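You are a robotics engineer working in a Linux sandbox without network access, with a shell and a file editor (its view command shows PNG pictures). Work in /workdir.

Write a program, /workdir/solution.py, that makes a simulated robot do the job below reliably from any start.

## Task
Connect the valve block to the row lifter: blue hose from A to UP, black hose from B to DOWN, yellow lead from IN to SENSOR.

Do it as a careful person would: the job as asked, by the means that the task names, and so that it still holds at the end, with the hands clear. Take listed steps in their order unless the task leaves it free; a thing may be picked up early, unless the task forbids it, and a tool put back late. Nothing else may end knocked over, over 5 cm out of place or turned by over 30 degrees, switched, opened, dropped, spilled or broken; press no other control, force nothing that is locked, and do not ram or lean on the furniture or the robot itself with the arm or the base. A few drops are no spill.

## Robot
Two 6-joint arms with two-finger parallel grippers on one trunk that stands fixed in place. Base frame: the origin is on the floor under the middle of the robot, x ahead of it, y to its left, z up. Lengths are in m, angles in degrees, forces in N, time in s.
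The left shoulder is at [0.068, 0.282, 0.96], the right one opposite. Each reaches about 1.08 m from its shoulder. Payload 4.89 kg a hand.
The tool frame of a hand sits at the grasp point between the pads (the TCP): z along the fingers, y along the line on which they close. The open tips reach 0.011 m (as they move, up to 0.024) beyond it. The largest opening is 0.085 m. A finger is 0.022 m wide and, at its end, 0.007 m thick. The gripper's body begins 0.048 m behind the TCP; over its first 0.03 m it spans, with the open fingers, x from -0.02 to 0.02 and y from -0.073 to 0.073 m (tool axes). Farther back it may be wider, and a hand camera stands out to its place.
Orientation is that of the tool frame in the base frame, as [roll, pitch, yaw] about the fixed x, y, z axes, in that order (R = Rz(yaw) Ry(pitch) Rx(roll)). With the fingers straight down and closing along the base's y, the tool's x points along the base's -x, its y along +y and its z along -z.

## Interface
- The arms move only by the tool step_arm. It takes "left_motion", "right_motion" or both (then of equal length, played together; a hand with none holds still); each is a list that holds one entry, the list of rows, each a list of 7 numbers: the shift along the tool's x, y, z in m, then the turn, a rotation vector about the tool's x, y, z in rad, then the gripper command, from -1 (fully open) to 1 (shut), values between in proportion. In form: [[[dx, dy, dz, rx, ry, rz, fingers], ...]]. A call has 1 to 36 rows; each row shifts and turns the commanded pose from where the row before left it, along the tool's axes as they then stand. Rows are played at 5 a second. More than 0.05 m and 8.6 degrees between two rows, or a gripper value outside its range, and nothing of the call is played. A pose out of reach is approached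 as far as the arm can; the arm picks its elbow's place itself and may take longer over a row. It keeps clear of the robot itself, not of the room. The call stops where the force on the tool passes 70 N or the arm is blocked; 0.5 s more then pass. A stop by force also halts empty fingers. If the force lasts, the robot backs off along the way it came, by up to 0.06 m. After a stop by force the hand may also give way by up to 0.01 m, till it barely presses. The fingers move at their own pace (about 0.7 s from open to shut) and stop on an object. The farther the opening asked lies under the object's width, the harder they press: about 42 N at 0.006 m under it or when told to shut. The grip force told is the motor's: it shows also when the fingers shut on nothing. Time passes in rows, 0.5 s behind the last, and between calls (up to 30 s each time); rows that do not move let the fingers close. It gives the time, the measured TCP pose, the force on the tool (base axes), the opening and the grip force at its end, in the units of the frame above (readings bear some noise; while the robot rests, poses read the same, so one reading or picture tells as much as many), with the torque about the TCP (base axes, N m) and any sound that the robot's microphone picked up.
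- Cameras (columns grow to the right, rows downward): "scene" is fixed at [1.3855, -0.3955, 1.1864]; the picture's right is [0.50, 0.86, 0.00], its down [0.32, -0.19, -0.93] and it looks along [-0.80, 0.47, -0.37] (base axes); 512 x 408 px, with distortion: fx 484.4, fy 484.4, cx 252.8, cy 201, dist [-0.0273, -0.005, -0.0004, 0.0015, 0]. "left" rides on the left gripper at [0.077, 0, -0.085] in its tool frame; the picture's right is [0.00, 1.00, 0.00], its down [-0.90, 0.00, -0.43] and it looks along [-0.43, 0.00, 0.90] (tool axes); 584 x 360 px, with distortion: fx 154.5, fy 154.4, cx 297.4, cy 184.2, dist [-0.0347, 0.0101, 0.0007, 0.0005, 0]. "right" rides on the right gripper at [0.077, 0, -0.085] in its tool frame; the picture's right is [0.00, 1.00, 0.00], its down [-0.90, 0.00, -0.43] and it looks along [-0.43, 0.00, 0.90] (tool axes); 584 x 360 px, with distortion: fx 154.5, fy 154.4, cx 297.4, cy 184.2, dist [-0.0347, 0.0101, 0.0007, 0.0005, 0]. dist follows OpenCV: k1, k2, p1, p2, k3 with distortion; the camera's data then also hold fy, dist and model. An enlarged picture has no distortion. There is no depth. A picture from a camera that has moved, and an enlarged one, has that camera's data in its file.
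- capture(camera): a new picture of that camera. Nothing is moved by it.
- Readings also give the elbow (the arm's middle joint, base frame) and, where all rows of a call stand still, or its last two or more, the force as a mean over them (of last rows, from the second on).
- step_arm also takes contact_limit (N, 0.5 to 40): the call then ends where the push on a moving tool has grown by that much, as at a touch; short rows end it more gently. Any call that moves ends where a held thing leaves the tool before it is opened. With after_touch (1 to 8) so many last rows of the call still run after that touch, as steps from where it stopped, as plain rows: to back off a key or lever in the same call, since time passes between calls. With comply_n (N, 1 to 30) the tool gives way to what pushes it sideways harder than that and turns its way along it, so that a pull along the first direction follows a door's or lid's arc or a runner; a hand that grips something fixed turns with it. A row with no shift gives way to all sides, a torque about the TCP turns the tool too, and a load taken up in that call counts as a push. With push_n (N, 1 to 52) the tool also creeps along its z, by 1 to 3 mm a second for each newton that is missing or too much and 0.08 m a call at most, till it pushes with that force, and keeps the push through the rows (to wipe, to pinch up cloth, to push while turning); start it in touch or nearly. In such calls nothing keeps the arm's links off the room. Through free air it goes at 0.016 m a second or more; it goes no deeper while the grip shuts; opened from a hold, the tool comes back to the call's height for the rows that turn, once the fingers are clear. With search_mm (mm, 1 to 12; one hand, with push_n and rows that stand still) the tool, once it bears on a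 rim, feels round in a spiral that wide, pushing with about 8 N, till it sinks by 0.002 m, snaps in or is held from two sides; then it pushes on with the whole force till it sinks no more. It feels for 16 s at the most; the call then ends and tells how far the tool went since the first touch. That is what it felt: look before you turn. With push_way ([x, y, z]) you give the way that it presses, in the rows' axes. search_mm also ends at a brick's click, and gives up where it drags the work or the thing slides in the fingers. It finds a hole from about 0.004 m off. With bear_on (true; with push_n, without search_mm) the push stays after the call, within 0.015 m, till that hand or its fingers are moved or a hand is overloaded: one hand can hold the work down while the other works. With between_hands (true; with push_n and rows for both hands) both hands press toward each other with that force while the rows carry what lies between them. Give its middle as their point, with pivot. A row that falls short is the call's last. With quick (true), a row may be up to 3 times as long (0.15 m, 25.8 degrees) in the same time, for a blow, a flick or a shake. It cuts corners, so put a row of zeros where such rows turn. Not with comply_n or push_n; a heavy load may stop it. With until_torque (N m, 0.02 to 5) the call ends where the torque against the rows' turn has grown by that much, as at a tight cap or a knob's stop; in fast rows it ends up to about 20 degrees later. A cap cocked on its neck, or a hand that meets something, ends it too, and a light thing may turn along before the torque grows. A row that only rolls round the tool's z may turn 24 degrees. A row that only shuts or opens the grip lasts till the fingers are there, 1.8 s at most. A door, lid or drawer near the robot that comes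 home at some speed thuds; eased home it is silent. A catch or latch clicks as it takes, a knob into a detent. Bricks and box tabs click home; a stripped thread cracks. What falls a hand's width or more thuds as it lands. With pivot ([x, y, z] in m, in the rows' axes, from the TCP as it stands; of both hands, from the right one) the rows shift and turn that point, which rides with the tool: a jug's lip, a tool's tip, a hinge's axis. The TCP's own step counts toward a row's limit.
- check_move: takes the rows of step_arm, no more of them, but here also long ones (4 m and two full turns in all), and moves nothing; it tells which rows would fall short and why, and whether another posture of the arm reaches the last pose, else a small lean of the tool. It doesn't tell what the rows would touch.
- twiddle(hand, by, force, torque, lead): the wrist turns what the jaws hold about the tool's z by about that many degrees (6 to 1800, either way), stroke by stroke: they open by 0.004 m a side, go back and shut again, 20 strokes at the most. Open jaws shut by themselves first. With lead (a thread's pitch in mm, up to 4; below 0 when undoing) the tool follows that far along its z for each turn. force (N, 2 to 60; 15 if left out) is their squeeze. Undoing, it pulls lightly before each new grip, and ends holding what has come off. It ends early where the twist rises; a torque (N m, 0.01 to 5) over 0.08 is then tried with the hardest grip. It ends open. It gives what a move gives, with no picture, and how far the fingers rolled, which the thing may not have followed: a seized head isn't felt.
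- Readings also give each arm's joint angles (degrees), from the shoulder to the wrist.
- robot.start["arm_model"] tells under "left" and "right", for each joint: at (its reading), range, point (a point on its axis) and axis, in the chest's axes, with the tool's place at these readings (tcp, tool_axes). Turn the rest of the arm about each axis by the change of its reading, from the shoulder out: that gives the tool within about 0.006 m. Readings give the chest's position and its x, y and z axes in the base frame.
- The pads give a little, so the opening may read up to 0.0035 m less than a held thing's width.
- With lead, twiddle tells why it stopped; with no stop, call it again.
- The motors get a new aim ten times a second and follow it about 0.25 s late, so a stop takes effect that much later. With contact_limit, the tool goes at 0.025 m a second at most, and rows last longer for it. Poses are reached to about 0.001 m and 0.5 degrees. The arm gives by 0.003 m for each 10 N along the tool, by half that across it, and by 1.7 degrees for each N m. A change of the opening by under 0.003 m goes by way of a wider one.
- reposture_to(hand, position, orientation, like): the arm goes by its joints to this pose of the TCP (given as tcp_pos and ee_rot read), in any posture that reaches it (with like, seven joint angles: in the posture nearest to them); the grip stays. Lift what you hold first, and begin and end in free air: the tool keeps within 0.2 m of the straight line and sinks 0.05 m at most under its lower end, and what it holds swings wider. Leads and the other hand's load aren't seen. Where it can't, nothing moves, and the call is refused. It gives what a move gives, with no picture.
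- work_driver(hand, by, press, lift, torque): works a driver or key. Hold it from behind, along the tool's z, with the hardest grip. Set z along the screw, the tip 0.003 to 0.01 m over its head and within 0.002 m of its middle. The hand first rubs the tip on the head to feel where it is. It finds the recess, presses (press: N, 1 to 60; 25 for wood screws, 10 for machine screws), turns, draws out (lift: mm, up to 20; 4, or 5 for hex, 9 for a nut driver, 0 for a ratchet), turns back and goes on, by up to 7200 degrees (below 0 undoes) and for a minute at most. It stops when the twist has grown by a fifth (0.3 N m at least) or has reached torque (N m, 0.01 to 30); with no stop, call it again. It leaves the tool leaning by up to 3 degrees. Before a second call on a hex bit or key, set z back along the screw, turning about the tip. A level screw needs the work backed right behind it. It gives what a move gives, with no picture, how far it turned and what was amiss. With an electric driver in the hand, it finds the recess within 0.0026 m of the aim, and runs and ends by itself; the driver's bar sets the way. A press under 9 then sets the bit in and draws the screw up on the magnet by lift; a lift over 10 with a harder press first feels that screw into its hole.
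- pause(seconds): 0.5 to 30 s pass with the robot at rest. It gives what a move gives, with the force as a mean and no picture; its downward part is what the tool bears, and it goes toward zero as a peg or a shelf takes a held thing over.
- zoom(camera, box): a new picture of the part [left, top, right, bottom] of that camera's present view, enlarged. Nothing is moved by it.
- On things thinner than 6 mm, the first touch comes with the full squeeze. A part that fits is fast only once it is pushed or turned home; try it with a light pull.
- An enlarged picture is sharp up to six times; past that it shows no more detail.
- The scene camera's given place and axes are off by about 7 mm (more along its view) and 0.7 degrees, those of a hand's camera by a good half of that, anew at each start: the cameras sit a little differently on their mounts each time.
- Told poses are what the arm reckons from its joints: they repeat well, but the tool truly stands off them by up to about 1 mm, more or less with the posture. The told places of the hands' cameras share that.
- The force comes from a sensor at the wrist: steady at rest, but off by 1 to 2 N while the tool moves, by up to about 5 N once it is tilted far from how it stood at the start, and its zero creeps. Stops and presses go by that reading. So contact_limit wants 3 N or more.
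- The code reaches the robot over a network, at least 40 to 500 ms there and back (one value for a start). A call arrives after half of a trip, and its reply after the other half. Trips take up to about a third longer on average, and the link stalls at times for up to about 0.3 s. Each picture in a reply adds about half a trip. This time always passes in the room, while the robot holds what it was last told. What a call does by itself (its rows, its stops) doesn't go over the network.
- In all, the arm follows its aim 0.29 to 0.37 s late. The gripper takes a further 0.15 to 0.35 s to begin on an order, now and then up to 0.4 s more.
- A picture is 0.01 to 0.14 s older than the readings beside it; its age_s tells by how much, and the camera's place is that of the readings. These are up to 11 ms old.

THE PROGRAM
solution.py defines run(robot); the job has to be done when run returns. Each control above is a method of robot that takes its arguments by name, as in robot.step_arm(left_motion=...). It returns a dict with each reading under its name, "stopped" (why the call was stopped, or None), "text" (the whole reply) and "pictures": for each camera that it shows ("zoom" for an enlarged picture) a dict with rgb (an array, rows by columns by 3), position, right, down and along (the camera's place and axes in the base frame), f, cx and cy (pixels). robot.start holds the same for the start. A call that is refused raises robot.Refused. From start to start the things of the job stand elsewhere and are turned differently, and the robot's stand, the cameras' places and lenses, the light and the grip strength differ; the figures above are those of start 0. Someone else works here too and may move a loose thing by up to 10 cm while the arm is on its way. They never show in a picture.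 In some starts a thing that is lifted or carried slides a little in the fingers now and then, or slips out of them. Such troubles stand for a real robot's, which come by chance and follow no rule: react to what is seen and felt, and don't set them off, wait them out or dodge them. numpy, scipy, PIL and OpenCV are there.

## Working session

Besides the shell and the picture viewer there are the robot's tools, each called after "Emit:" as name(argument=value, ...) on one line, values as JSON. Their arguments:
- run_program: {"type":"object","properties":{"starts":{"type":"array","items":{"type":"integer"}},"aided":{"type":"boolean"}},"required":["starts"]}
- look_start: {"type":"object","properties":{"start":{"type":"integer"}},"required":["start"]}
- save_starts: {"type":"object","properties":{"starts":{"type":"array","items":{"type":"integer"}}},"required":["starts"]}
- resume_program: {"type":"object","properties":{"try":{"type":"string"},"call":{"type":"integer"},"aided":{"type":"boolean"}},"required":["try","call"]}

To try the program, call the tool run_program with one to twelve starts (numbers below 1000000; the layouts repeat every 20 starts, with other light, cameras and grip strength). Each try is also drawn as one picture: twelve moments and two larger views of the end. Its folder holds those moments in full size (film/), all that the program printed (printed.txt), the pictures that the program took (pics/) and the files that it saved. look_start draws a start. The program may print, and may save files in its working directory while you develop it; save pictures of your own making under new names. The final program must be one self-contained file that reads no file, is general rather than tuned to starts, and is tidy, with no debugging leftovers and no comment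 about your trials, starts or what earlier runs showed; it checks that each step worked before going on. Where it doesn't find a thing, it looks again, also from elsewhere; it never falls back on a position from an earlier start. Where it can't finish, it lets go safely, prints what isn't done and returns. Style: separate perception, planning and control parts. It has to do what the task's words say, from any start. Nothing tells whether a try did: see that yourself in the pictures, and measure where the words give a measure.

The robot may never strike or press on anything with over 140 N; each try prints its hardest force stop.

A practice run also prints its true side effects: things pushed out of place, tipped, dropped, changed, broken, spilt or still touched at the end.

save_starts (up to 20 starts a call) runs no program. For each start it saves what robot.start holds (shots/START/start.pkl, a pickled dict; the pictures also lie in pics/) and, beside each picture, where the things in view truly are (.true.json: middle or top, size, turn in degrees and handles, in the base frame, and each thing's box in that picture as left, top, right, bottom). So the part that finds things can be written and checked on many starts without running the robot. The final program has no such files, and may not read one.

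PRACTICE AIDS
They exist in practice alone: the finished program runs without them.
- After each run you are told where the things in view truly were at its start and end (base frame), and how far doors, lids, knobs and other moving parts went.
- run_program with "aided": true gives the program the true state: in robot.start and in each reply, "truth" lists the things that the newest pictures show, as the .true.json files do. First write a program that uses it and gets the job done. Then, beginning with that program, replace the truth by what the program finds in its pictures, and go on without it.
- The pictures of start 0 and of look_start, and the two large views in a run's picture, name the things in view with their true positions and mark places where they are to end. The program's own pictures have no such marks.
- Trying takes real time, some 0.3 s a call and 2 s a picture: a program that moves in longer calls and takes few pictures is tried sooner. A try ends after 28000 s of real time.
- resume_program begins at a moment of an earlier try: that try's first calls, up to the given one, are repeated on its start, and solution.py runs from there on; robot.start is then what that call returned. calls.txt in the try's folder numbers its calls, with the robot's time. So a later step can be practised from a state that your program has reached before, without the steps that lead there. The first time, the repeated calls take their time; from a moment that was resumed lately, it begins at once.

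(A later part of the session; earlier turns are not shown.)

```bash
        match, plug = fit_plug(picture, colour, plug, [0.002, 0.002, 0.001, 0.05, 0.04, 0.04], [0.004, 0.004, 0.002, 0.15, 0.1, 0.1])
        if match < self.LEAST_MATCH or colour_share(picture, site, plug, colour) < 0.5:
            raise Trouble(f"the {colour} plug is no longer where it was seen")
        self.lower_onto(grasp.tool(site, plug))
        hand.set_opening(0.0)
        self.check_grip()
        held = grasp.held(site, plug)
        short = (hand.tool.origin - grasp.tool(site, plug).origin)[2]
        self.load = held.shifted(-short * hand.tool.axes[2]), plug

    def carry(self, goal):
        """Takes the held plug over the other leads to a tool pose, feeling for a snag."""
        hand = self.hand
        for height in self.CARRY_HEIGHTS:
            way = self.planner.carry(hand.aim, goal, self.load[0], height)
            if way and hand.move(*way, step=0.005, contact_limit=6.0):
                return self.check_grip()
            self.check_grip()
        raise Trouble("the plug could not be carried to its place")

    def lay_down(self, place):
        """Lays the held plug at a level place on the bench."""
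        tool = tool_holding(Frame.level(self.site.at_height(place.origin, BODY_FLAT), place.heading), self.load[0])
        self.carry(tool.shifted(0.012 * UP))
        self.hand.move(tool, step=0.002, contact_limit=4.0)
        self.let_go()

    def let_go(self):
        """Opens the fingers a little and draws them off."""
        self.hand.set_opening(RELEASE_OPENING)
        self.load = None
        self.hand.travel(self.hand.aim.nudged([0.0, 0.0, -0.03, 0.0, 0.0, 0.0]), step=0.015)

    def pull_free(self, colour, plug):
        """Draws a plug that can't be grasped where it lies into the open, by its cable."""
        hand, site = self.hand, self.site
        picture = self.look_down(plug.to_world([-0.09, 0.0, 0.0]) + [*self.random.uniform(-0.03, 0.03, 2), 0.0], 0.3, (0.16, 0.24))
        cable = trace_cable(picture, site, plug, colour) if picture else []
        pull = len(cable) > 6 and self.planner_round(plug, colour, [picture]).pull(plug, cable, self.random)
        if not pull:
            raise Trouble(f"neither the {colour} plug nor its cable can be grasped")
        grip, end = pull
        hand.opening = CABLE_OPENING
        self.go_to(grip.shifted(0.015 * UP))
        hand.move(grip.shifted(-0.003 * UP), step=0.002, contact_limit=3.5)
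        hand.move(hand.aim.shifted(0.0005 * UP))
        hand.set_opening(0.0)
        if not 0.0012 < hand.gap < 2 * CABLE_RADIUS + 0.001:
            raise Trouble(f"the fingers stand {hand.gap * 1000:.1f} mm apart, which is not a cable's width")
        hand.move(grip.shifted(0.012 * UP), end, step=0.005, contact_limit=5.0)
        self.let_go()

    def take(self, colour, found, port=None):
        """Picks a found plug up, in a way that suits the port if one is given. Returns False if the
        plug had to be drawn into the open or needs the other hand, and has to be looked for anew."""
        picture, plug = found
        planner = self.planner_round(plug, colour, [picture])
        if grasp := planner.grasp(plug, port):
            self.pick_up(colour, plug, grasp)
        elif replace(planner, arm=self.other_hand.arm).grasp(plug, port):
            self.change_hands()
        else:
            self.pull_free(colour, plug)
        return grasp is not None

    def free_hand(self):
        """Empties the hand after a mishap. A plug goes back to where it lay, or else straight down."""
        hand = self.hand
        hand.aim = hand.tool
        if self.load and hand.gap > 2 * CABLE_RADIUS:
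            try:
                self.lay_down(self.load[1])
            except Trouble:
                hand.move(Frame(self.site.at_height(hand.aim.origin, 0.02), hand.aim.axes), step=0.005, contact_limit=4.0)
        self.load = None
        if hand.opening < RELEASE_OPENING:
            hand.set_opening(RELEASE_OPENING)
        self.rise()

    # -- Plugging in -------------------------------------------------------------------

    def see_held(self, colour):
        """Measures how the plug sits in the fingers now, since it may have rolled or slid."""
        hand, (held, origin) = self.hand, self.load
        self.check_grip()
        picture = hand.look(plug_corners(hand.tool @ held, 0.01))
        tool = picture.told @ hand.mount.inverse()
        upright = tool @ Frame(held.origin * [1, 0, 1], Frame.tool(np.zeros(3), 0.0, lean_of(held)).axes.T)
        roll = np.arccos(np.clip(hand.gap / (2 * BODY_CORNER), BODY_FLAT / BODY_CORNER, 1.0))
        fits = []
        for sign, wide in ((1, 1), (-1, 1), (1, 4)):
            scale = np.array([wide, 1, wide, 1, wide, 1])
            match, plug = fit_plug(picture, colour, upright.nudged([0, 0, 0, sign * roll, 0, 0]),
                                   scale * [0.0015, 0.0005, 0.0015, 0.12, 0.05, 0.01],
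                                   scale * [0.002, 0.002, 0.002, 0.4, 0.05, 0.02], slot=hand.gap - 0.0033)
            fits.append((match - 0.012 * wide, plug))
        match, plug = max(fits, key=lambda fit: fit[0])
        if match < self.LEAST_MATCH - 0.05:
            raise Trouble(f"the {colour} plug was not made out in the fingers")
        self.load = tool.inverse() @ plug, origin
        return self.load[0]

    def push_home(self, port, held, idle_force):
        """Pushes the held plug along the port's axis in short steps, giving way sideways as the force
        asks, till it goes no farther. Returns the depth of its front and whether it clicked."""
        hand = self.hand

        def depth():
            return port.to_local(hand.tool.to_world(held.origin))[0]

        def press(push):
            felt = (hand.force - idle_force) @ port.axes
            hand.move(hand.aim.shifted(port.axes @ (self.GIVE * (felt + [push, 0.0, 0.0]))), step=0.002)
            return hand.heard_click()

        clicked = False
        for push in self.PUSHES:
            for _ in range(10):
                before = depth()
                clicked |= press(push)
                if depth() - before < 0.0004 and (idle_force - hand.force) @ port.axes[:, 0] > 0.8 * push or depth() > 0.002:
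                    break
            if clicked or depth() > 0.002 or depth() < -PIN_LENGTH + 0.0005:
                break
        reached = depth()
        press(1.0)
        return reached, clicked

    def insert(self, colour, port):
        """Lines the held plug up by sight and pushes it in; if it meets the rim, it feels for the hole.
        Returns whether it clicked."""
        hand = self.hand
        for attempt in range(3):
            held = self.see_held(colour)
            if not self.planner.can_insert(port, held):
                raise Trouble(f"the {colour} plug sits too badly in the fingers")
            hand.travel(tool_holding(port, held, -PIN_LENGTH - 0.003), step=0.008)
            idle_force = hand.force
            if attempt:
                hand.play([hand.row()] * 3, push_n=12.0, search_mm=5.0, push_way=list(map(float, hand.aim.axes.T @ port.axes[:, 0])))
                hand.aim = hand.tool
            clicked = hand.heard_click()
            depth, clicked_now = self.push_home(port, held, idle_force)
            if clicked or clicked_now or depth > -PIN_LENGTH / 2:
                return clicked or clicked_now
            hand.travel(tool_holding(port, held, -STAND_OFF), step=0.004)
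        raise Trouble(f"the {colour} plug did not go into its port")

    def see_in_port(self, colour, port):
        """The frame of the plug of a colour that sticks in a port, or None."""
        picture = self.hand.look(plug_corners(port.nudged([-0.005, 0, 0, 0, 0, 0]), 0.008))
        fits = [fit_plug(picture, colour, port.nudged([-0.003, 0, 0, roll, 0, 0]),
                         [0.004, 0.0006, 0.0008, 0.12, 0.04, 0.02], [0.015, 0.001, 0.0015, 0.4, 0.15, 0.06])
                for roll in (0.0, np.radians(30.0))]
        match, plug = max(fits, key=lambda fit: fit[0])
        return plug if match > self.LEAST_MATCH and colour_share(picture, self.site, plug, colour) > 0.6 else None

    def visit_port(self, colour, port):
        """Goes over a port and looks what sticks in it."""
        self.hand.opening = RELEASE_OPENING + 0.01
        self.go_to(self.grasp_at(port).tool(self.site, port).nudged([0.0, 0.0, -0.035, 0.0, 0.0, 0.0]))
        return self.see_in_port(colour, port)

    def grasp_at(self, port):
        grasp = replace(self.planner, filled_ports=[]).grasp_at(port)
        if grasp is None:
            raise Trouble(f"the {self.hand.side} hand does not reach the port")
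        return grasp

    def push_again(self, port, plug):
        """Takes hold of a plug that sticks half in its port and pushes it home. Returns whether it clicked."""
        hand = self.hand
        grasp = replace(self.grasp_at(port), twist=wrap(port.heading - plug.heading))
        hand.opening = RELEASE_OPENING
        hand.travel(grasp.tool(self.site, plug).shifted(0.022 * UP))
        self.lower_onto(grasp.tool(self.site, plug))
        idle_force = hand.force
        hand.set_opening(0.0)
        self.check_grip()
        return self.push_home(port, grasp.held(self.site, plug), idle_force)[1]

    @staticmethod
    def looks_home(plug, port, margin=0.0012):
        return plug is not None and port.to_local(plug.origin)[0] > -margin

    # -- The whole ---------------------------------------------------------------------

    def persist(self, what, step, attempts):
        """Repeats a step until it returns True; returns whether it did."""
        for _ in range(attempts):
            try:
                if step():
                    return True
            except Trouble as trouble:
                print(f"{what}: {trouble}")
                self.free_hand()
        return False

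    def make_room(self):
        """Lays those plugs aside that the leads connected before them would hem in."""
        pictures = []

        def lay_aside(colour, name, earlier):
            port = self.site.ports[name]
            pairs = [[self.site.ports[end] for end in ends] for _, *ends in earlier]
            pictures[:] = pictures or self.overviews([(-0.09, 0.25), (-0.09, 0.0), (-0.09, -0.25)])
            side = np.sign(self.site.along(port.origin))
            roughs = [rough for picture in pictures for rough in find_plugs(picture, self.site, colour, [])
                      if side * self.site.along(rough.origin) > 0]
            if not roughs or not self.planner.foreseeing(pairs).is_hemmed_in(roughs[0], port):
                return True
            place = self.planner_round(roughs[0], colour, pictures).foreseeing(pairs).place_near(port)
            pictures.clear()
            found = place and self.inspect(colour, roughs[0])
            if found and self.take(colour, found):
                self.lay_down(place)
                return True
            return place is None

        for index in range(len(CONNECTIONS) - 1, 0, -1):
            colour, *names = CONNECTIONS[index]
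            for name in names:
                self.persist(f"Laying the {colour} plug for {name} aside", lambda: lay_aside(colour, name, CONNECTIONS[:index]), 3)

    def plug_in(self, colour, name):
        """One go at a port. Returns whether its plug is home."""
        port = self.site.ports[name]
        stuck = self.visit_port(colour, port) if name in self.tried and self.planner.grasp_at(port) else None
        if self.looks_home(stuck, port):
            return True
        if stuck:
            clicked = self.push_again(port, stuck)
        else:
            if not self.planner.grasp_at(port):
                self.change_hands()
                return False
            if not self.take(colour, self.locate(colour, port), port):
                return False
            self.carry(tool_holding(port, self.load[0], -STAND_OFF))
            self.tried.add(name)
            clicked = self.insert(colour, port)
        self.let_go()
        return self.looks_home(self.see_in_port(colour, port), port, 0.0025 if clicked or stuck else 0.0012)

    def connect(self, colour, name):
        if self.persist(f"The {colour} plug for {name}", lambda: self.plug_in(colour, name), self.ATTEMPTS):
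            self.filled.add(name)

    def withdraw(self):
        if self.sites:
            self.free_hand()
            self.hover(self.hand, self.site)


def run(robot):
    job = Job(robot)
    plugs = [(colour, name) for colour, *names in CONNECTIONS for name in names]
    try:
        job.survey()
        job.make_room()
        for colour, name in plugs:
            job.connect(colour, name)
        job.withdraw()
    except (Trouble, robot.Refused) as trouble:
        print(f"Stopped: {trouble}")
    missing = [f"{colour} to {name}" for colour, name in plugs if name not in job.filled]
    print("Not done: " + ", ".join(missing) if missing else "All six plugs are home.")
EOF
./build.sh; cat > t4.py <<'EOF'
from t2 import *
import pickle,time,sys
ims=[]
for s in range(20):
    pics,_,sites=loadlog(runname(s)); site=sites['right']; pics=pics[:3]
    st=pickle.load(open(f'shots/{s}/start.pkl','rb'))
    arms=[Arm(st,'right'),Arm(st,'left')]
    im=ortho(pics,site); line=f'{s:2d} '
    t0=time.time()
    for idx in (2,1,0):
        colour,*names=CONNECTIONS[idx]
        pairs=[[site.ports[e] for e in ends] for _,*ends in CONNECTIONS[:idx]]
        for pr in pairs:
            for q in hanging_cable(*pr): cv2.circle(im,px(site,q),0,(0,160,0),-1)
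        for name in names:
            port=site.ports[name]; side=np.sign(site.along(port.origin))
            roughs=[r for p in pics for r in find_plugs(p,site,colour,[]) if side*site.along(r.origin)>0]
            line+=f'| {name} n{len(roughs)} '
            if not roughs: continue
            base=Planner(arms[0],site,[])
            pl=replace(base,clutter=find_clutter(pics,site,[],roughs[0],colour))
            g=pl.grasp(roughs[0],port)
            line+=(f'g({g.tilt:.0f},{g.twist:.0f},{g.set_back*1000:.0f},{g.play*1000:.0f},{"H" if g.tips>0.002 else "L"}) ' if g else 'gNONE ')
            if idx and base.foreseeing(pairs).is_hemmed_in(roughs[0],port):
                place=pl.foreseeing(pairs).place_near(port)
                line+='MOVE ' if place else 'NOPLACE '
                if place:
                    cv2.line(im,px(site,roughs[0].origin),px(site,place.origin),(0,0,255),1)
                    cv2.line(im,px(site,place.to_world([-0.036,0,0])),px(site,place.origin),(0,0,255),4)
    cv2.putText(im,str(s),(10,30),0,1,(0,0,255),2)
    print(line,f'{time.time()-t0:.0f}s',flush=True); ims.append(im[70:])
mont(ims[:10],'v/a.png',2); mont(ims[10:],'v/b.png',2)
EOF
python3 t4.py
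```

```text
 0 | IN n2 g(15,0,0,8,L) MOVE | SENSOR n3 gNONE MOVE | B n1 g(15,0,0,8,L) | DOWN n3 gNONE MOVE | A n3 g(15,-12,0,8,L) | UP n2 gNONE  7s
 1 | IN n2 g(15,0,0,4,L) MOVE | SENSOR n2 g(15,0,0,8,L) | B n2 g(15,-24,0,8,L) | DOWN n3 gNONE MOVE | A n2 g(15,0,0,8,L) | UP n2 g(15,0,0,8,L)  6s
 2 | IN n2 g(15,0,0,8,L) MOVE | SENSOR n2 g(15,0,0,8,L) | B n2 g(8,12,0,8,L) | DOWN n4 g(15,24,0,8,H) MOVE | A n3 g(8,-24,0,8,H) | UP n2 g(15,0,0,8,L)  6s
 3 | IN n2 g(15,0,0,8,L) MOVE | SENSOR n2 g(8,0,0,8,H) | B n2 g(15,0,0,8,L) | DOWN n4 g(15,0,0,8,H) MOVE | A n3 g(22,-12,0,8,L) | UP n2 g(38,24,0,4,L)  5s
 4 | IN n1 g(8,0,0,8,L) MOVE | SENSOR n3 g(15,24,0,8,L) MOVE | B n2 g(15,0,0,8,L) | DOWN n3 g(8,0,0,8,H) | A n2 g(8,0,0,8,H) | UP n2 g(15,0,0,8,L)  5s
 5 | IN n2 g(22,0,0,8,L) MOVE | SENSOR n3 g(8,0,0,8,H) MOVE | B n3 g(15,0,0,8,L) | DOWN n3 g(15,0,0,8,L) | A n2 g(15,0,0,8,L) | UP n2 g(15,0,0,8,L)  5s
 6 | IN n2 g(15,0,0,8,L) MOVE | SENSOR n2 g(22,12,0,8,L) | B n2 g(15,0,0,8,L) | DOWN n3 g(8,0,0,8,H) | A n2 g(15,0,0,8,L) | UP n2 g(15,0,0,8,L)  4s
 7 | IN n2 g(15,0,0,8,L) MOVE | SENSOR n3 g(15,0,0,8,L) MOVE | B n2 g(15,0,0,8,L) | DOWN n3 g(15,0,0,8,L) | A n2 g(15,0,0,8,L) | UP n2 g(15,0,0,8,L)  6s
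 8 | IN n2 g(22,-12,0,8,L) MOVE | SENSOR n2 g(15,0,0,8,L) | B n2 g(8,0,0,8,H) | DOWN n3 g(15,0,0,8,L) | A n2 g(15,0,0,8,L) | UP n3 g(22,0,0,8,L)  5s
 9 | IN n2 g(15,-12,0,8,L) MOVE | SENSOR n2 g(15,24,0,8,H) | B n3 g(22,-24,0,8,L) | DOWN n2 gNONE | A n2 g(15,0,0,8,L) | UP n3 g(15,0,0,8,H)  6s
10 | IN n2 g(15,-12,0,8,L) MOVE | SENSOR n2 g(15,0,0,8,L) | B n2 g(22,-24,0,8,L) | DOWN n4 g(8,0,0,8,H) | A n2 g(15,0,0,8,L) | UP n2 g(15,0,0,8,L)  7s
11 | IN n2 g(15,0,0,8,L) MOVE | SENSOR n3 g(15,0,0,8,L) MOVE | B n2 g(15,0,0,8,L) | DOWN n3 g(15,0,0,8,L) MOVE | A n2 g(15,0,0,8,L) | UP n2 g(15,0,0,8,L)  7s
12 | IN n2 g(15,0,0,8,L) MOVE | SENSOR n3 g(15,0,0,8,L) MOVE | B n2 g(15,0,0,8,L) | DOWN n2 g(15,0,0,8,L) | A n3 g(15,0,0,8,L) | UP n2 g(15,0,0,8,L)  8s
13 | IN n2 g(15,0,0,8,L) MOVE | SENSOR n2 g(15,0,0,8,L) | B n2 g(15,0,0,8,L) | DOWN n3 g(8,0,0,8,H) | A n2 g(15,0,0,8,L) | UP n2 g(15,0,0,8,L)  5s
14 | IN n2 g(15,0,0,8,L) MOVE | SENSOR n2 g(22,0,0,8,L) | B n2 g(15,-12,0,8,L) | DOWN n2 g(15,0,0,8,L) | A n3 g(22,0,0,8,L) | UP n2 g(15,0,0,8,L)  4s
15 | IN n2 g(15,0,0,8,L) MOVE | SENSOR n3 g(8,0,0,8,H) MOVE | B n3 g(22,0,0,8,L) MOVE | DOWN n3 g(15,0,0,8,L) | A n2 g(15,0,0,8,L) | UP n2 g(15,0,0,8,L)  6s
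16 | IN n2 g(22,-12,0,8,L) MOVE | SENSOR n2 g(15,0,0,8,L) | B n2 g(15,0,0,8,L) | DOWN n3 g(15,0,0,8,L) | A n2 g(15,0,0,8,L) | UP n2 g(15,0,0,8,L)  4s
17 | IN n2 g(15,0,0,8,L) MOVE | SENSOR n2 g(15,0,0,8,L) | B n1 g(15,0,0,8,L) | DOWN n2 g(15,0,0,8,L) | A n2 g(15,0,0,8,L) | UP n2 g(15,0,0,8,L)  4s
18 | IN n2 g(15,-12,0,8,L) MOVE | SENSOR n2 g(15,0,0,8,L) | B n2 g(15,0,0,8,L) | DOWN n2 g(15,0,0,8,L) | A n2 g(15,0,0,8,L) | UP n2 g(15,0,0,8,L)  4s
19 | IN n2 g(15,0,0,8,L) MOVE | SENSOR n2 g(22,12,0,8,L) | B n2 g(15,0,0,8,L) | DOWN n3 g(15,0,0,8,L) | A n2 g(15,0,0,8,L) | UP n3 g(15,0,0,8,L)  5s
```

```bash
cd /workdir && ls && wc -l src/* && cat src/00_head.py src/10_picture.py && cat build.sh d_log.py ld.py
```

```text
__pycache__
build.sh
core.py
d_ins.py
d_log.py
d_map.py
d_survey.py
dev.py
ld.py
mont.py
pics
runs
shots
solution.py
src
src_v1
start0
t1.py
t2.py
t3.py
t4.py
t5.py
v
  142 src/00_head.py
   60 src/10_picture.py
  213 src/11_blocks.py
  231 src/12_plugs.py
   61 src/20_arm.py
  259 src/21_plan.py
   90 src/30_hand.py
  455 src/31_job.py
 1511 total
"""Connects the valve block to the row lifter with two hoses and a sensor lead.

The file has four parts: the shapes of the things, perception (pictures to poses),
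planning (reach, clearance, choice of grasp) and control (hands and the job's steps).
Lengths are in m, angles in degrees and forces in N.
"""
from dataclasses import dataclass, replace
from functools import cached_property
from itertools import islice, product

import cv2
import numpy as np
from scipy import ndimage
from scipy.optimize import least_squares, linear_sum_assignment
from scipy.spatial.transform import Rotation

# ======================================================================================
# The job and the shapes of its things
# ======================================================================================

CONNECTIONS = (("blue", "A", "UP"), ("black", "B", "DOWN"), ("yellow", "IN", "SENSOR"))
PORT_NAMES = ("A", "B", "IN", "UP", "DOWN", "SENSOR")

PORT_PITCH = 0.050            # between neighbouring ports of a block
PORT_HEIGHT = 0.038           # above the bench
HOLE_RADIUS = 0.004

# A block's frame sits in its middle port: x into the port, y to the left. The boxes hold
# its body, its foot and the parts on its top.
BLOCK_BOXES = (((0.0, -0.088, -0.04), (0.06, 0.088, 0.037)),
               ((-0.007, -0.103, -0.04), (0.07, 0.103, -0.027)),
               ((0.0, -0.112, 0.037), (0.06, 0.112, 0.072)))

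# The bench's frame lies on the bench between the blocks and has their axes. The hands keep
# out of these boxes, behind and beside the blocks, where the chart and other things stand.
KEEP_OUT_BOXES = (((0.075, -0.33, 0.0), (0.5, 0.33, 0.05)),
                  ((0.105, -0.33, 0.05), (0.5, 0.33, 0.12)),
                  ((0.15, -0.33, 0.12), (0.5, 0.33, 0.27)),
                  ((-0.06, -0.8, 0.0), (0.5, -0.455, 0.09)))
WORK_AREA = ((-0.2, -0.37, -1.0), (0.0, 0.35, 1.0))       # where a plug may be laid

# A plug is a hexagonal body with a pin in front and a black boot behind. Its frame sits
# in the middle of the body's front: x along the pin, z up while it lies on the bench.
BODY_LENGTH = 0.028
BODY_FLAT = 0.0075            # from the axis to a flat
BODY_CORNER = 0.00866         # from the axis to a corner
PIN_LENGTH = 0.013
PIN_RADIUS = {"blue": 0.003, "black": 0.003, "yellow": 0.004}
BOOT_LENGTH = 0.008
BOOT_RADII = (0.0055, 0.0034)
CABLE_RADIUS = 0.002
CABLE_LENGTH = 0.43           # from boot to boot
PLUG_LENGTH = BODY_LENGTH + BOOT_LENGTH

FINGER_HALF_WIDTH = 0.011
FINGER_THICKNESS = 0.0075
FULL_OPENING = 0.0853

UP = np.array([0.0, 0.0, 1.0])


class Trouble(Exception):
    """A step did not work; the message says what was seen or felt."""


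def direction(heading):
    """The level unit vector of a heading."""
    angle = np.radians(heading)
    return np.array([np.cos(angle), np.sin(angle), 0.0])


def heading_of(vector):
    return float(np.degrees(np.arctan2(vector[1], vector[0])))


def wrap(angle):
    return (angle + 180.0) % 360.0 - 180.0


def grid(xs, ys):
    """All pairs (x, y) as an array of shape (len(ys), len(xs), 2)."""
    return np.stack(np.meshgrid(xs, ys), axis=-1)


@dataclass(frozen=True)
class Frame:
    """A rigid frame: its origin, and its axes as the columns of a matrix."""
    origin: np.ndarray
    axes: np.ndarray

    @staticmethod
    def level(origin, heading):
        return Frame(np.asarray(origin, float), Rotation.from_euler("z", heading, degrees=True).as_matrix())

    @staticmethod
    def tool(origin, heading, tilt):
        """A tool with its fingers down, closing across the heading, and its wrist leaning
        back from the heading by the tilt. The camera is on the rear side."""
        return Frame(np.asarray(origin, float),
                     Rotation.from_euler("ZY", [heading, 180.0 - tilt], degrees=True).as_matrix())

    @property
    def heading(self):
        """The heading of the x axis."""
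        return heading_of(self.axes[:, 0])

    def to_world(self, points):
        return np.asarray(points) @ self.axes.T + self.origin

    def to_local(self, points):
        return (np.asarray(points) - self.origin) @ self.axes

    def __matmul__(self, other):
        return Frame(self.to_world(other.origin), self.axes @ other.axes)

    def inverse(self):
        return Frame(-self.origin @ self.axes, self.axes.T)

    def shifted(self, shift):
        """The frame moved by a shift given in the outer axes."""
        return Frame(self.origin + shift, self.axes)

    def nudged(self, change):
        """The frame moved by a shift and a rotation vector (rad), both in its own axes."""
        return self @ Frame(np.asarray(change[:3], float), Rotation.from_rotvec(change[3:]).as_matrix())


ROOM = Frame(np.zeros(3), np.eye(3))


def heading_and_tilt(tool):
    """The inverse of Frame.tool."""
    heading = heading_of(tool.axes[:, 1]) - 90.0
    fingers = tool.axes[:, 2]
    return wrap(heading), float(np.degrees(np.arctan2(fingers @ direction(heading), -fingers[2])))


def fingertip_reach(gap):
    """How far the fingertips stand beyond the TCP at an opening."""
    return np.sqrt(0.0575 ** 2 - (gap / 2 - 0.0055) ** 2) - 0.0331


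# ======================================================================================
# Perception
# ======================================================================================

@dataclass
class Picture:
    """An enlarged picture, free of distortion. The camera's axes are right, down, along."""
    rgb: np.ndarray
    told: Frame                   # the camera's place as the robot tells it
    focal: float
    centre: np.ndarray
    mount_error: np.ndarray       # from the told to the true camera, as for Frame.nudged

    def __post_init__(self):
        self.camera = self.told.nudged(self.mount_error)
        self.grey = self.rgb.mean(axis=2)

    @staticmethod
    def from_reply(data, mount_error):
        axes = Rotation.from_matrix(np.column_stack([data["right"], data["down"], data["along"]])).as_matrix()
        return Picture(np.asarray(data["rgb"], np.float32), Frame(np.asarray(data["position"], float), axes),
                       data["f"], np.array([data["cx"], data["cy"]]), mount_error)

    @cached_property
    def edges(self):
        return edge_field(self)

    def project(self, points, camera=None):
        local = (camera or self.camera).to_local(points)
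        return local[..., :2] / np.maximum(local[..., 2:], 1e-6) * self.focal + self.centre

    def rays(self, pixels):
        flat = (np.asarray(pixels, float) - self.centre) / self.focal
        return np.concatenate([flat, np.ones_like(flat[..., :1])], axis=-1) @ self.camera.axes.T

    def covers(self, points, border=2):
        pixels = self.project(points)
        return np.all((pixels >= border) & (pixels <= np.array(self.grey.shape[::-1]) - 1 - border), axis=-1)

    def sample(self, points, image):
        """The image's values at a two-dimensional array of points in the room."""
        return sample_pixels(image, self.project(points))


def sample_pixels(image, pixels):
    pixels = np.clip(pixels, -1e4, 1e4).astype(np.float32)
    return cv2.remap(image, pixels, None, cv2.INTER_LINEAR, borderMode=cv2.BORDER_REPLICATE)


def blur(image, sigma):
    return cv2.GaussianBlur(image, (0, 0), sigma)


def correlation(values, pattern):
    """The normalised correlation along the last axis."""
    values = values - values.mean(axis=-1, keepdims=True)
    pattern = pattern - pattern.mean()
    return values @ pattern / (np.linalg.norm(values, axis=-1) * np.linalg.norm(pattern) + 1e-9)


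#!/bin/bash
# usage: build.sh [extra dev file]  -> solution.py ; core.py always
cd /workdir; cat src/*.py > core.py
if [ -n "$1" ]; then cat core.py "$1" > solution.py; else cp core.py solution.py; fi
python3 -c "import ast;ast.parse(open('solution.py').read())"

# ---- development wrapper ----
import pickle, os, time, traceback, json
_LOG=[]; _PICS=[]; _FITS=[]; _STATE={}
def _log(*a): _LOG.append(' '.join(str(x) for x in a))
def _fmt(f): return f"{np.round(f.origin*1000,1).tolist()} {np.round(Rotation.from_matrix(f.axes).as_euler('xyz',degrees=True),1).tolist()}"
def _pid(p):
    for i,q in enumerate(_PICS):
        if q is p: return i
    _PICS.append(p); return len(_PICS)-1
_fit=fit_plug
def fit_plug(views,colour,guess,spread,doubt):
    import sys
    m,f=_fit(views,colour,guess,spread,doubt)
    fr=sys._getframe(1); who=fr.f_code.co_name
    if who.startswith('<'): who=fr.f_back.f_code.co_name
    _FITS.append((who,colour,_pid(views[0][0]),m,[(x.origin,x.axes) for x in (views[0][1],guess,f)]))
    _log(f'   fit {who} {colour} pic{_pid(views[0][0])} m={m:.2f}',_fmt(f),'| vs guess',_fmt(guess.inverse()@f)); return m,f
_zoom=Hand.zoom
def _z(self,lo,hi):
    p=_zoom(self,lo,hi); _pid(p); return p
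Hand.zoom=_z
_play=Hand.play
def _p(self,rows,**o):
    ok=_play(self,rows,**o); r=self.reply
    ex=[l for l in r['text'].split('\n') if l.startswith(('heard','the '))]
    _log(f"  t={r['t']} {self.side} n={len(rows)} {list(o)} {r[self.side+'_tcp_pos']} ht={np.round(heading_and_tilt(self.tool),1).tolist()} F={r[self.side+'_wrist_force']} gap={self.gap}",(r['stopped'] or '')[:110],ex or '')
    return ok
Hand.play=_p
def _wrap(name):
    f=globals()[name]
    def g(*a,**k):
        r=f(*a,**k)
        if name=='find_plugs': _log('   find',a[2],'pic',_pid(a[0]),[_fmt(x) for x in r])
        elif name=='plan_grasp': _log('   grasp',r,'clutter',len(a[4]))
        elif name=='plan_pull': _log('   pull',r and (_fmt(r[0]),_fmt(r[-1])),'path',len(a[4]))
        elif name=='adjust_blocks_and_mount': _log('   adjust',len(a[0]),np.round(r[0]*1000,1),[_fmt(b) for b in r[1]],round(r[2]*1000,2))
        return r
    globals()[name]=g
for _n in ('find_plugs','plan_grasp','plan_pull','adjust_blocks_and_mount'): _wrap(_n)
def _wrapm(name):
    f=getattr(Job,name)
    def g(self,*a,**k):
        _STATE['job']=self
        _log(name.upper(),[x for x in a if isinstance(x,(str,bool))])
        try: return f(self,*a,**k)
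        except Trouble as t:
            _log('!!',name,t); raise
    setattr(Job,name,g)
for _n in ('survey','try_to_connect','pick_up','pull_free','carry','insert','let_go','put_down','change_hands','push_again','visit_port'): _wrapm(_n)
_run=run
def run(robot):
    t0=time.time()
    try: _run(robot)
    finally:
        job=_STATE.get('job')
        open('log.txt','w').write('\n'.join(_LOG)+f'\nreal {time.time()-t0:.0f}\n')
        pickle.dump(dict(pics=[(p.rgb.astype('u1'),p.told.origin,p.told.axes,p.focal,p.centre,p.mount_error) for p in _PICS],fits=_FITS,
            sites={k:([(b.origin,b.heading) for b in s.blocks],s.port_indices) for k,s in job.sites.items()}),open('log.pkl','wb'))
from core import *
import pickle
from mont import mont
def load(run):
    d=pickle.load(open(f'runs/{run}/log.pkl','rb'))
    return [(k,Picture(rgb.astype('f4'),Frame(o,a),f,c,d['e'])) for k,rgb,o,a,f,c in d['log']],[Frame.level(o,h) for o,h in d['blocks']]
def bgr(p): return np.ascontiguousarray(p.rgb[:,:,::-1].astype('u1'))
W=Frame(np.zeros(3),np.eye(3))
def draw(im,p,plug,colour,col=(0,0,255),k=1):
    pts,_,w=plug_edges(plug_solids(colour),plug.to_local(p.camera.origin))
    for q in p.project(plug.to_world(pts)): cv2.circle(im,(int(((q[0]+.5)*k-.5)*8),int(((q[1]+.5)*k-.5)*8)),4,col,-1,cv2.LINE_AA,3)
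    return im
def truth(s):
    import json
    T={}
    for c in ['scene','left','right']:
        for t in json.load(open(f'shots/{s%20}/pics/000_{c}.true.json'))['things']:
            if 'plug' in t['name']: T[tuple(t['centre'])]=t
    return list(T.values())
def loadlog(run):
    d=pickle.load(open(f'runs/{run}/log.pkl','rb'))
    pics=[Picture(rgb.astype('f4'),Frame(o,a),f,c,e) for rgb,o,a,f,c,e in d['pics']]
    fits=[(w,c,i,m,[Frame(*x) for x in fr]) for w,c,i,m,fr in d['fits']]
    sites={k:Site([Frame.level(o,h) for o,h in b],pi) for k,(b,pi) in d['sites'].items()}
    return pics,fits,sites
```

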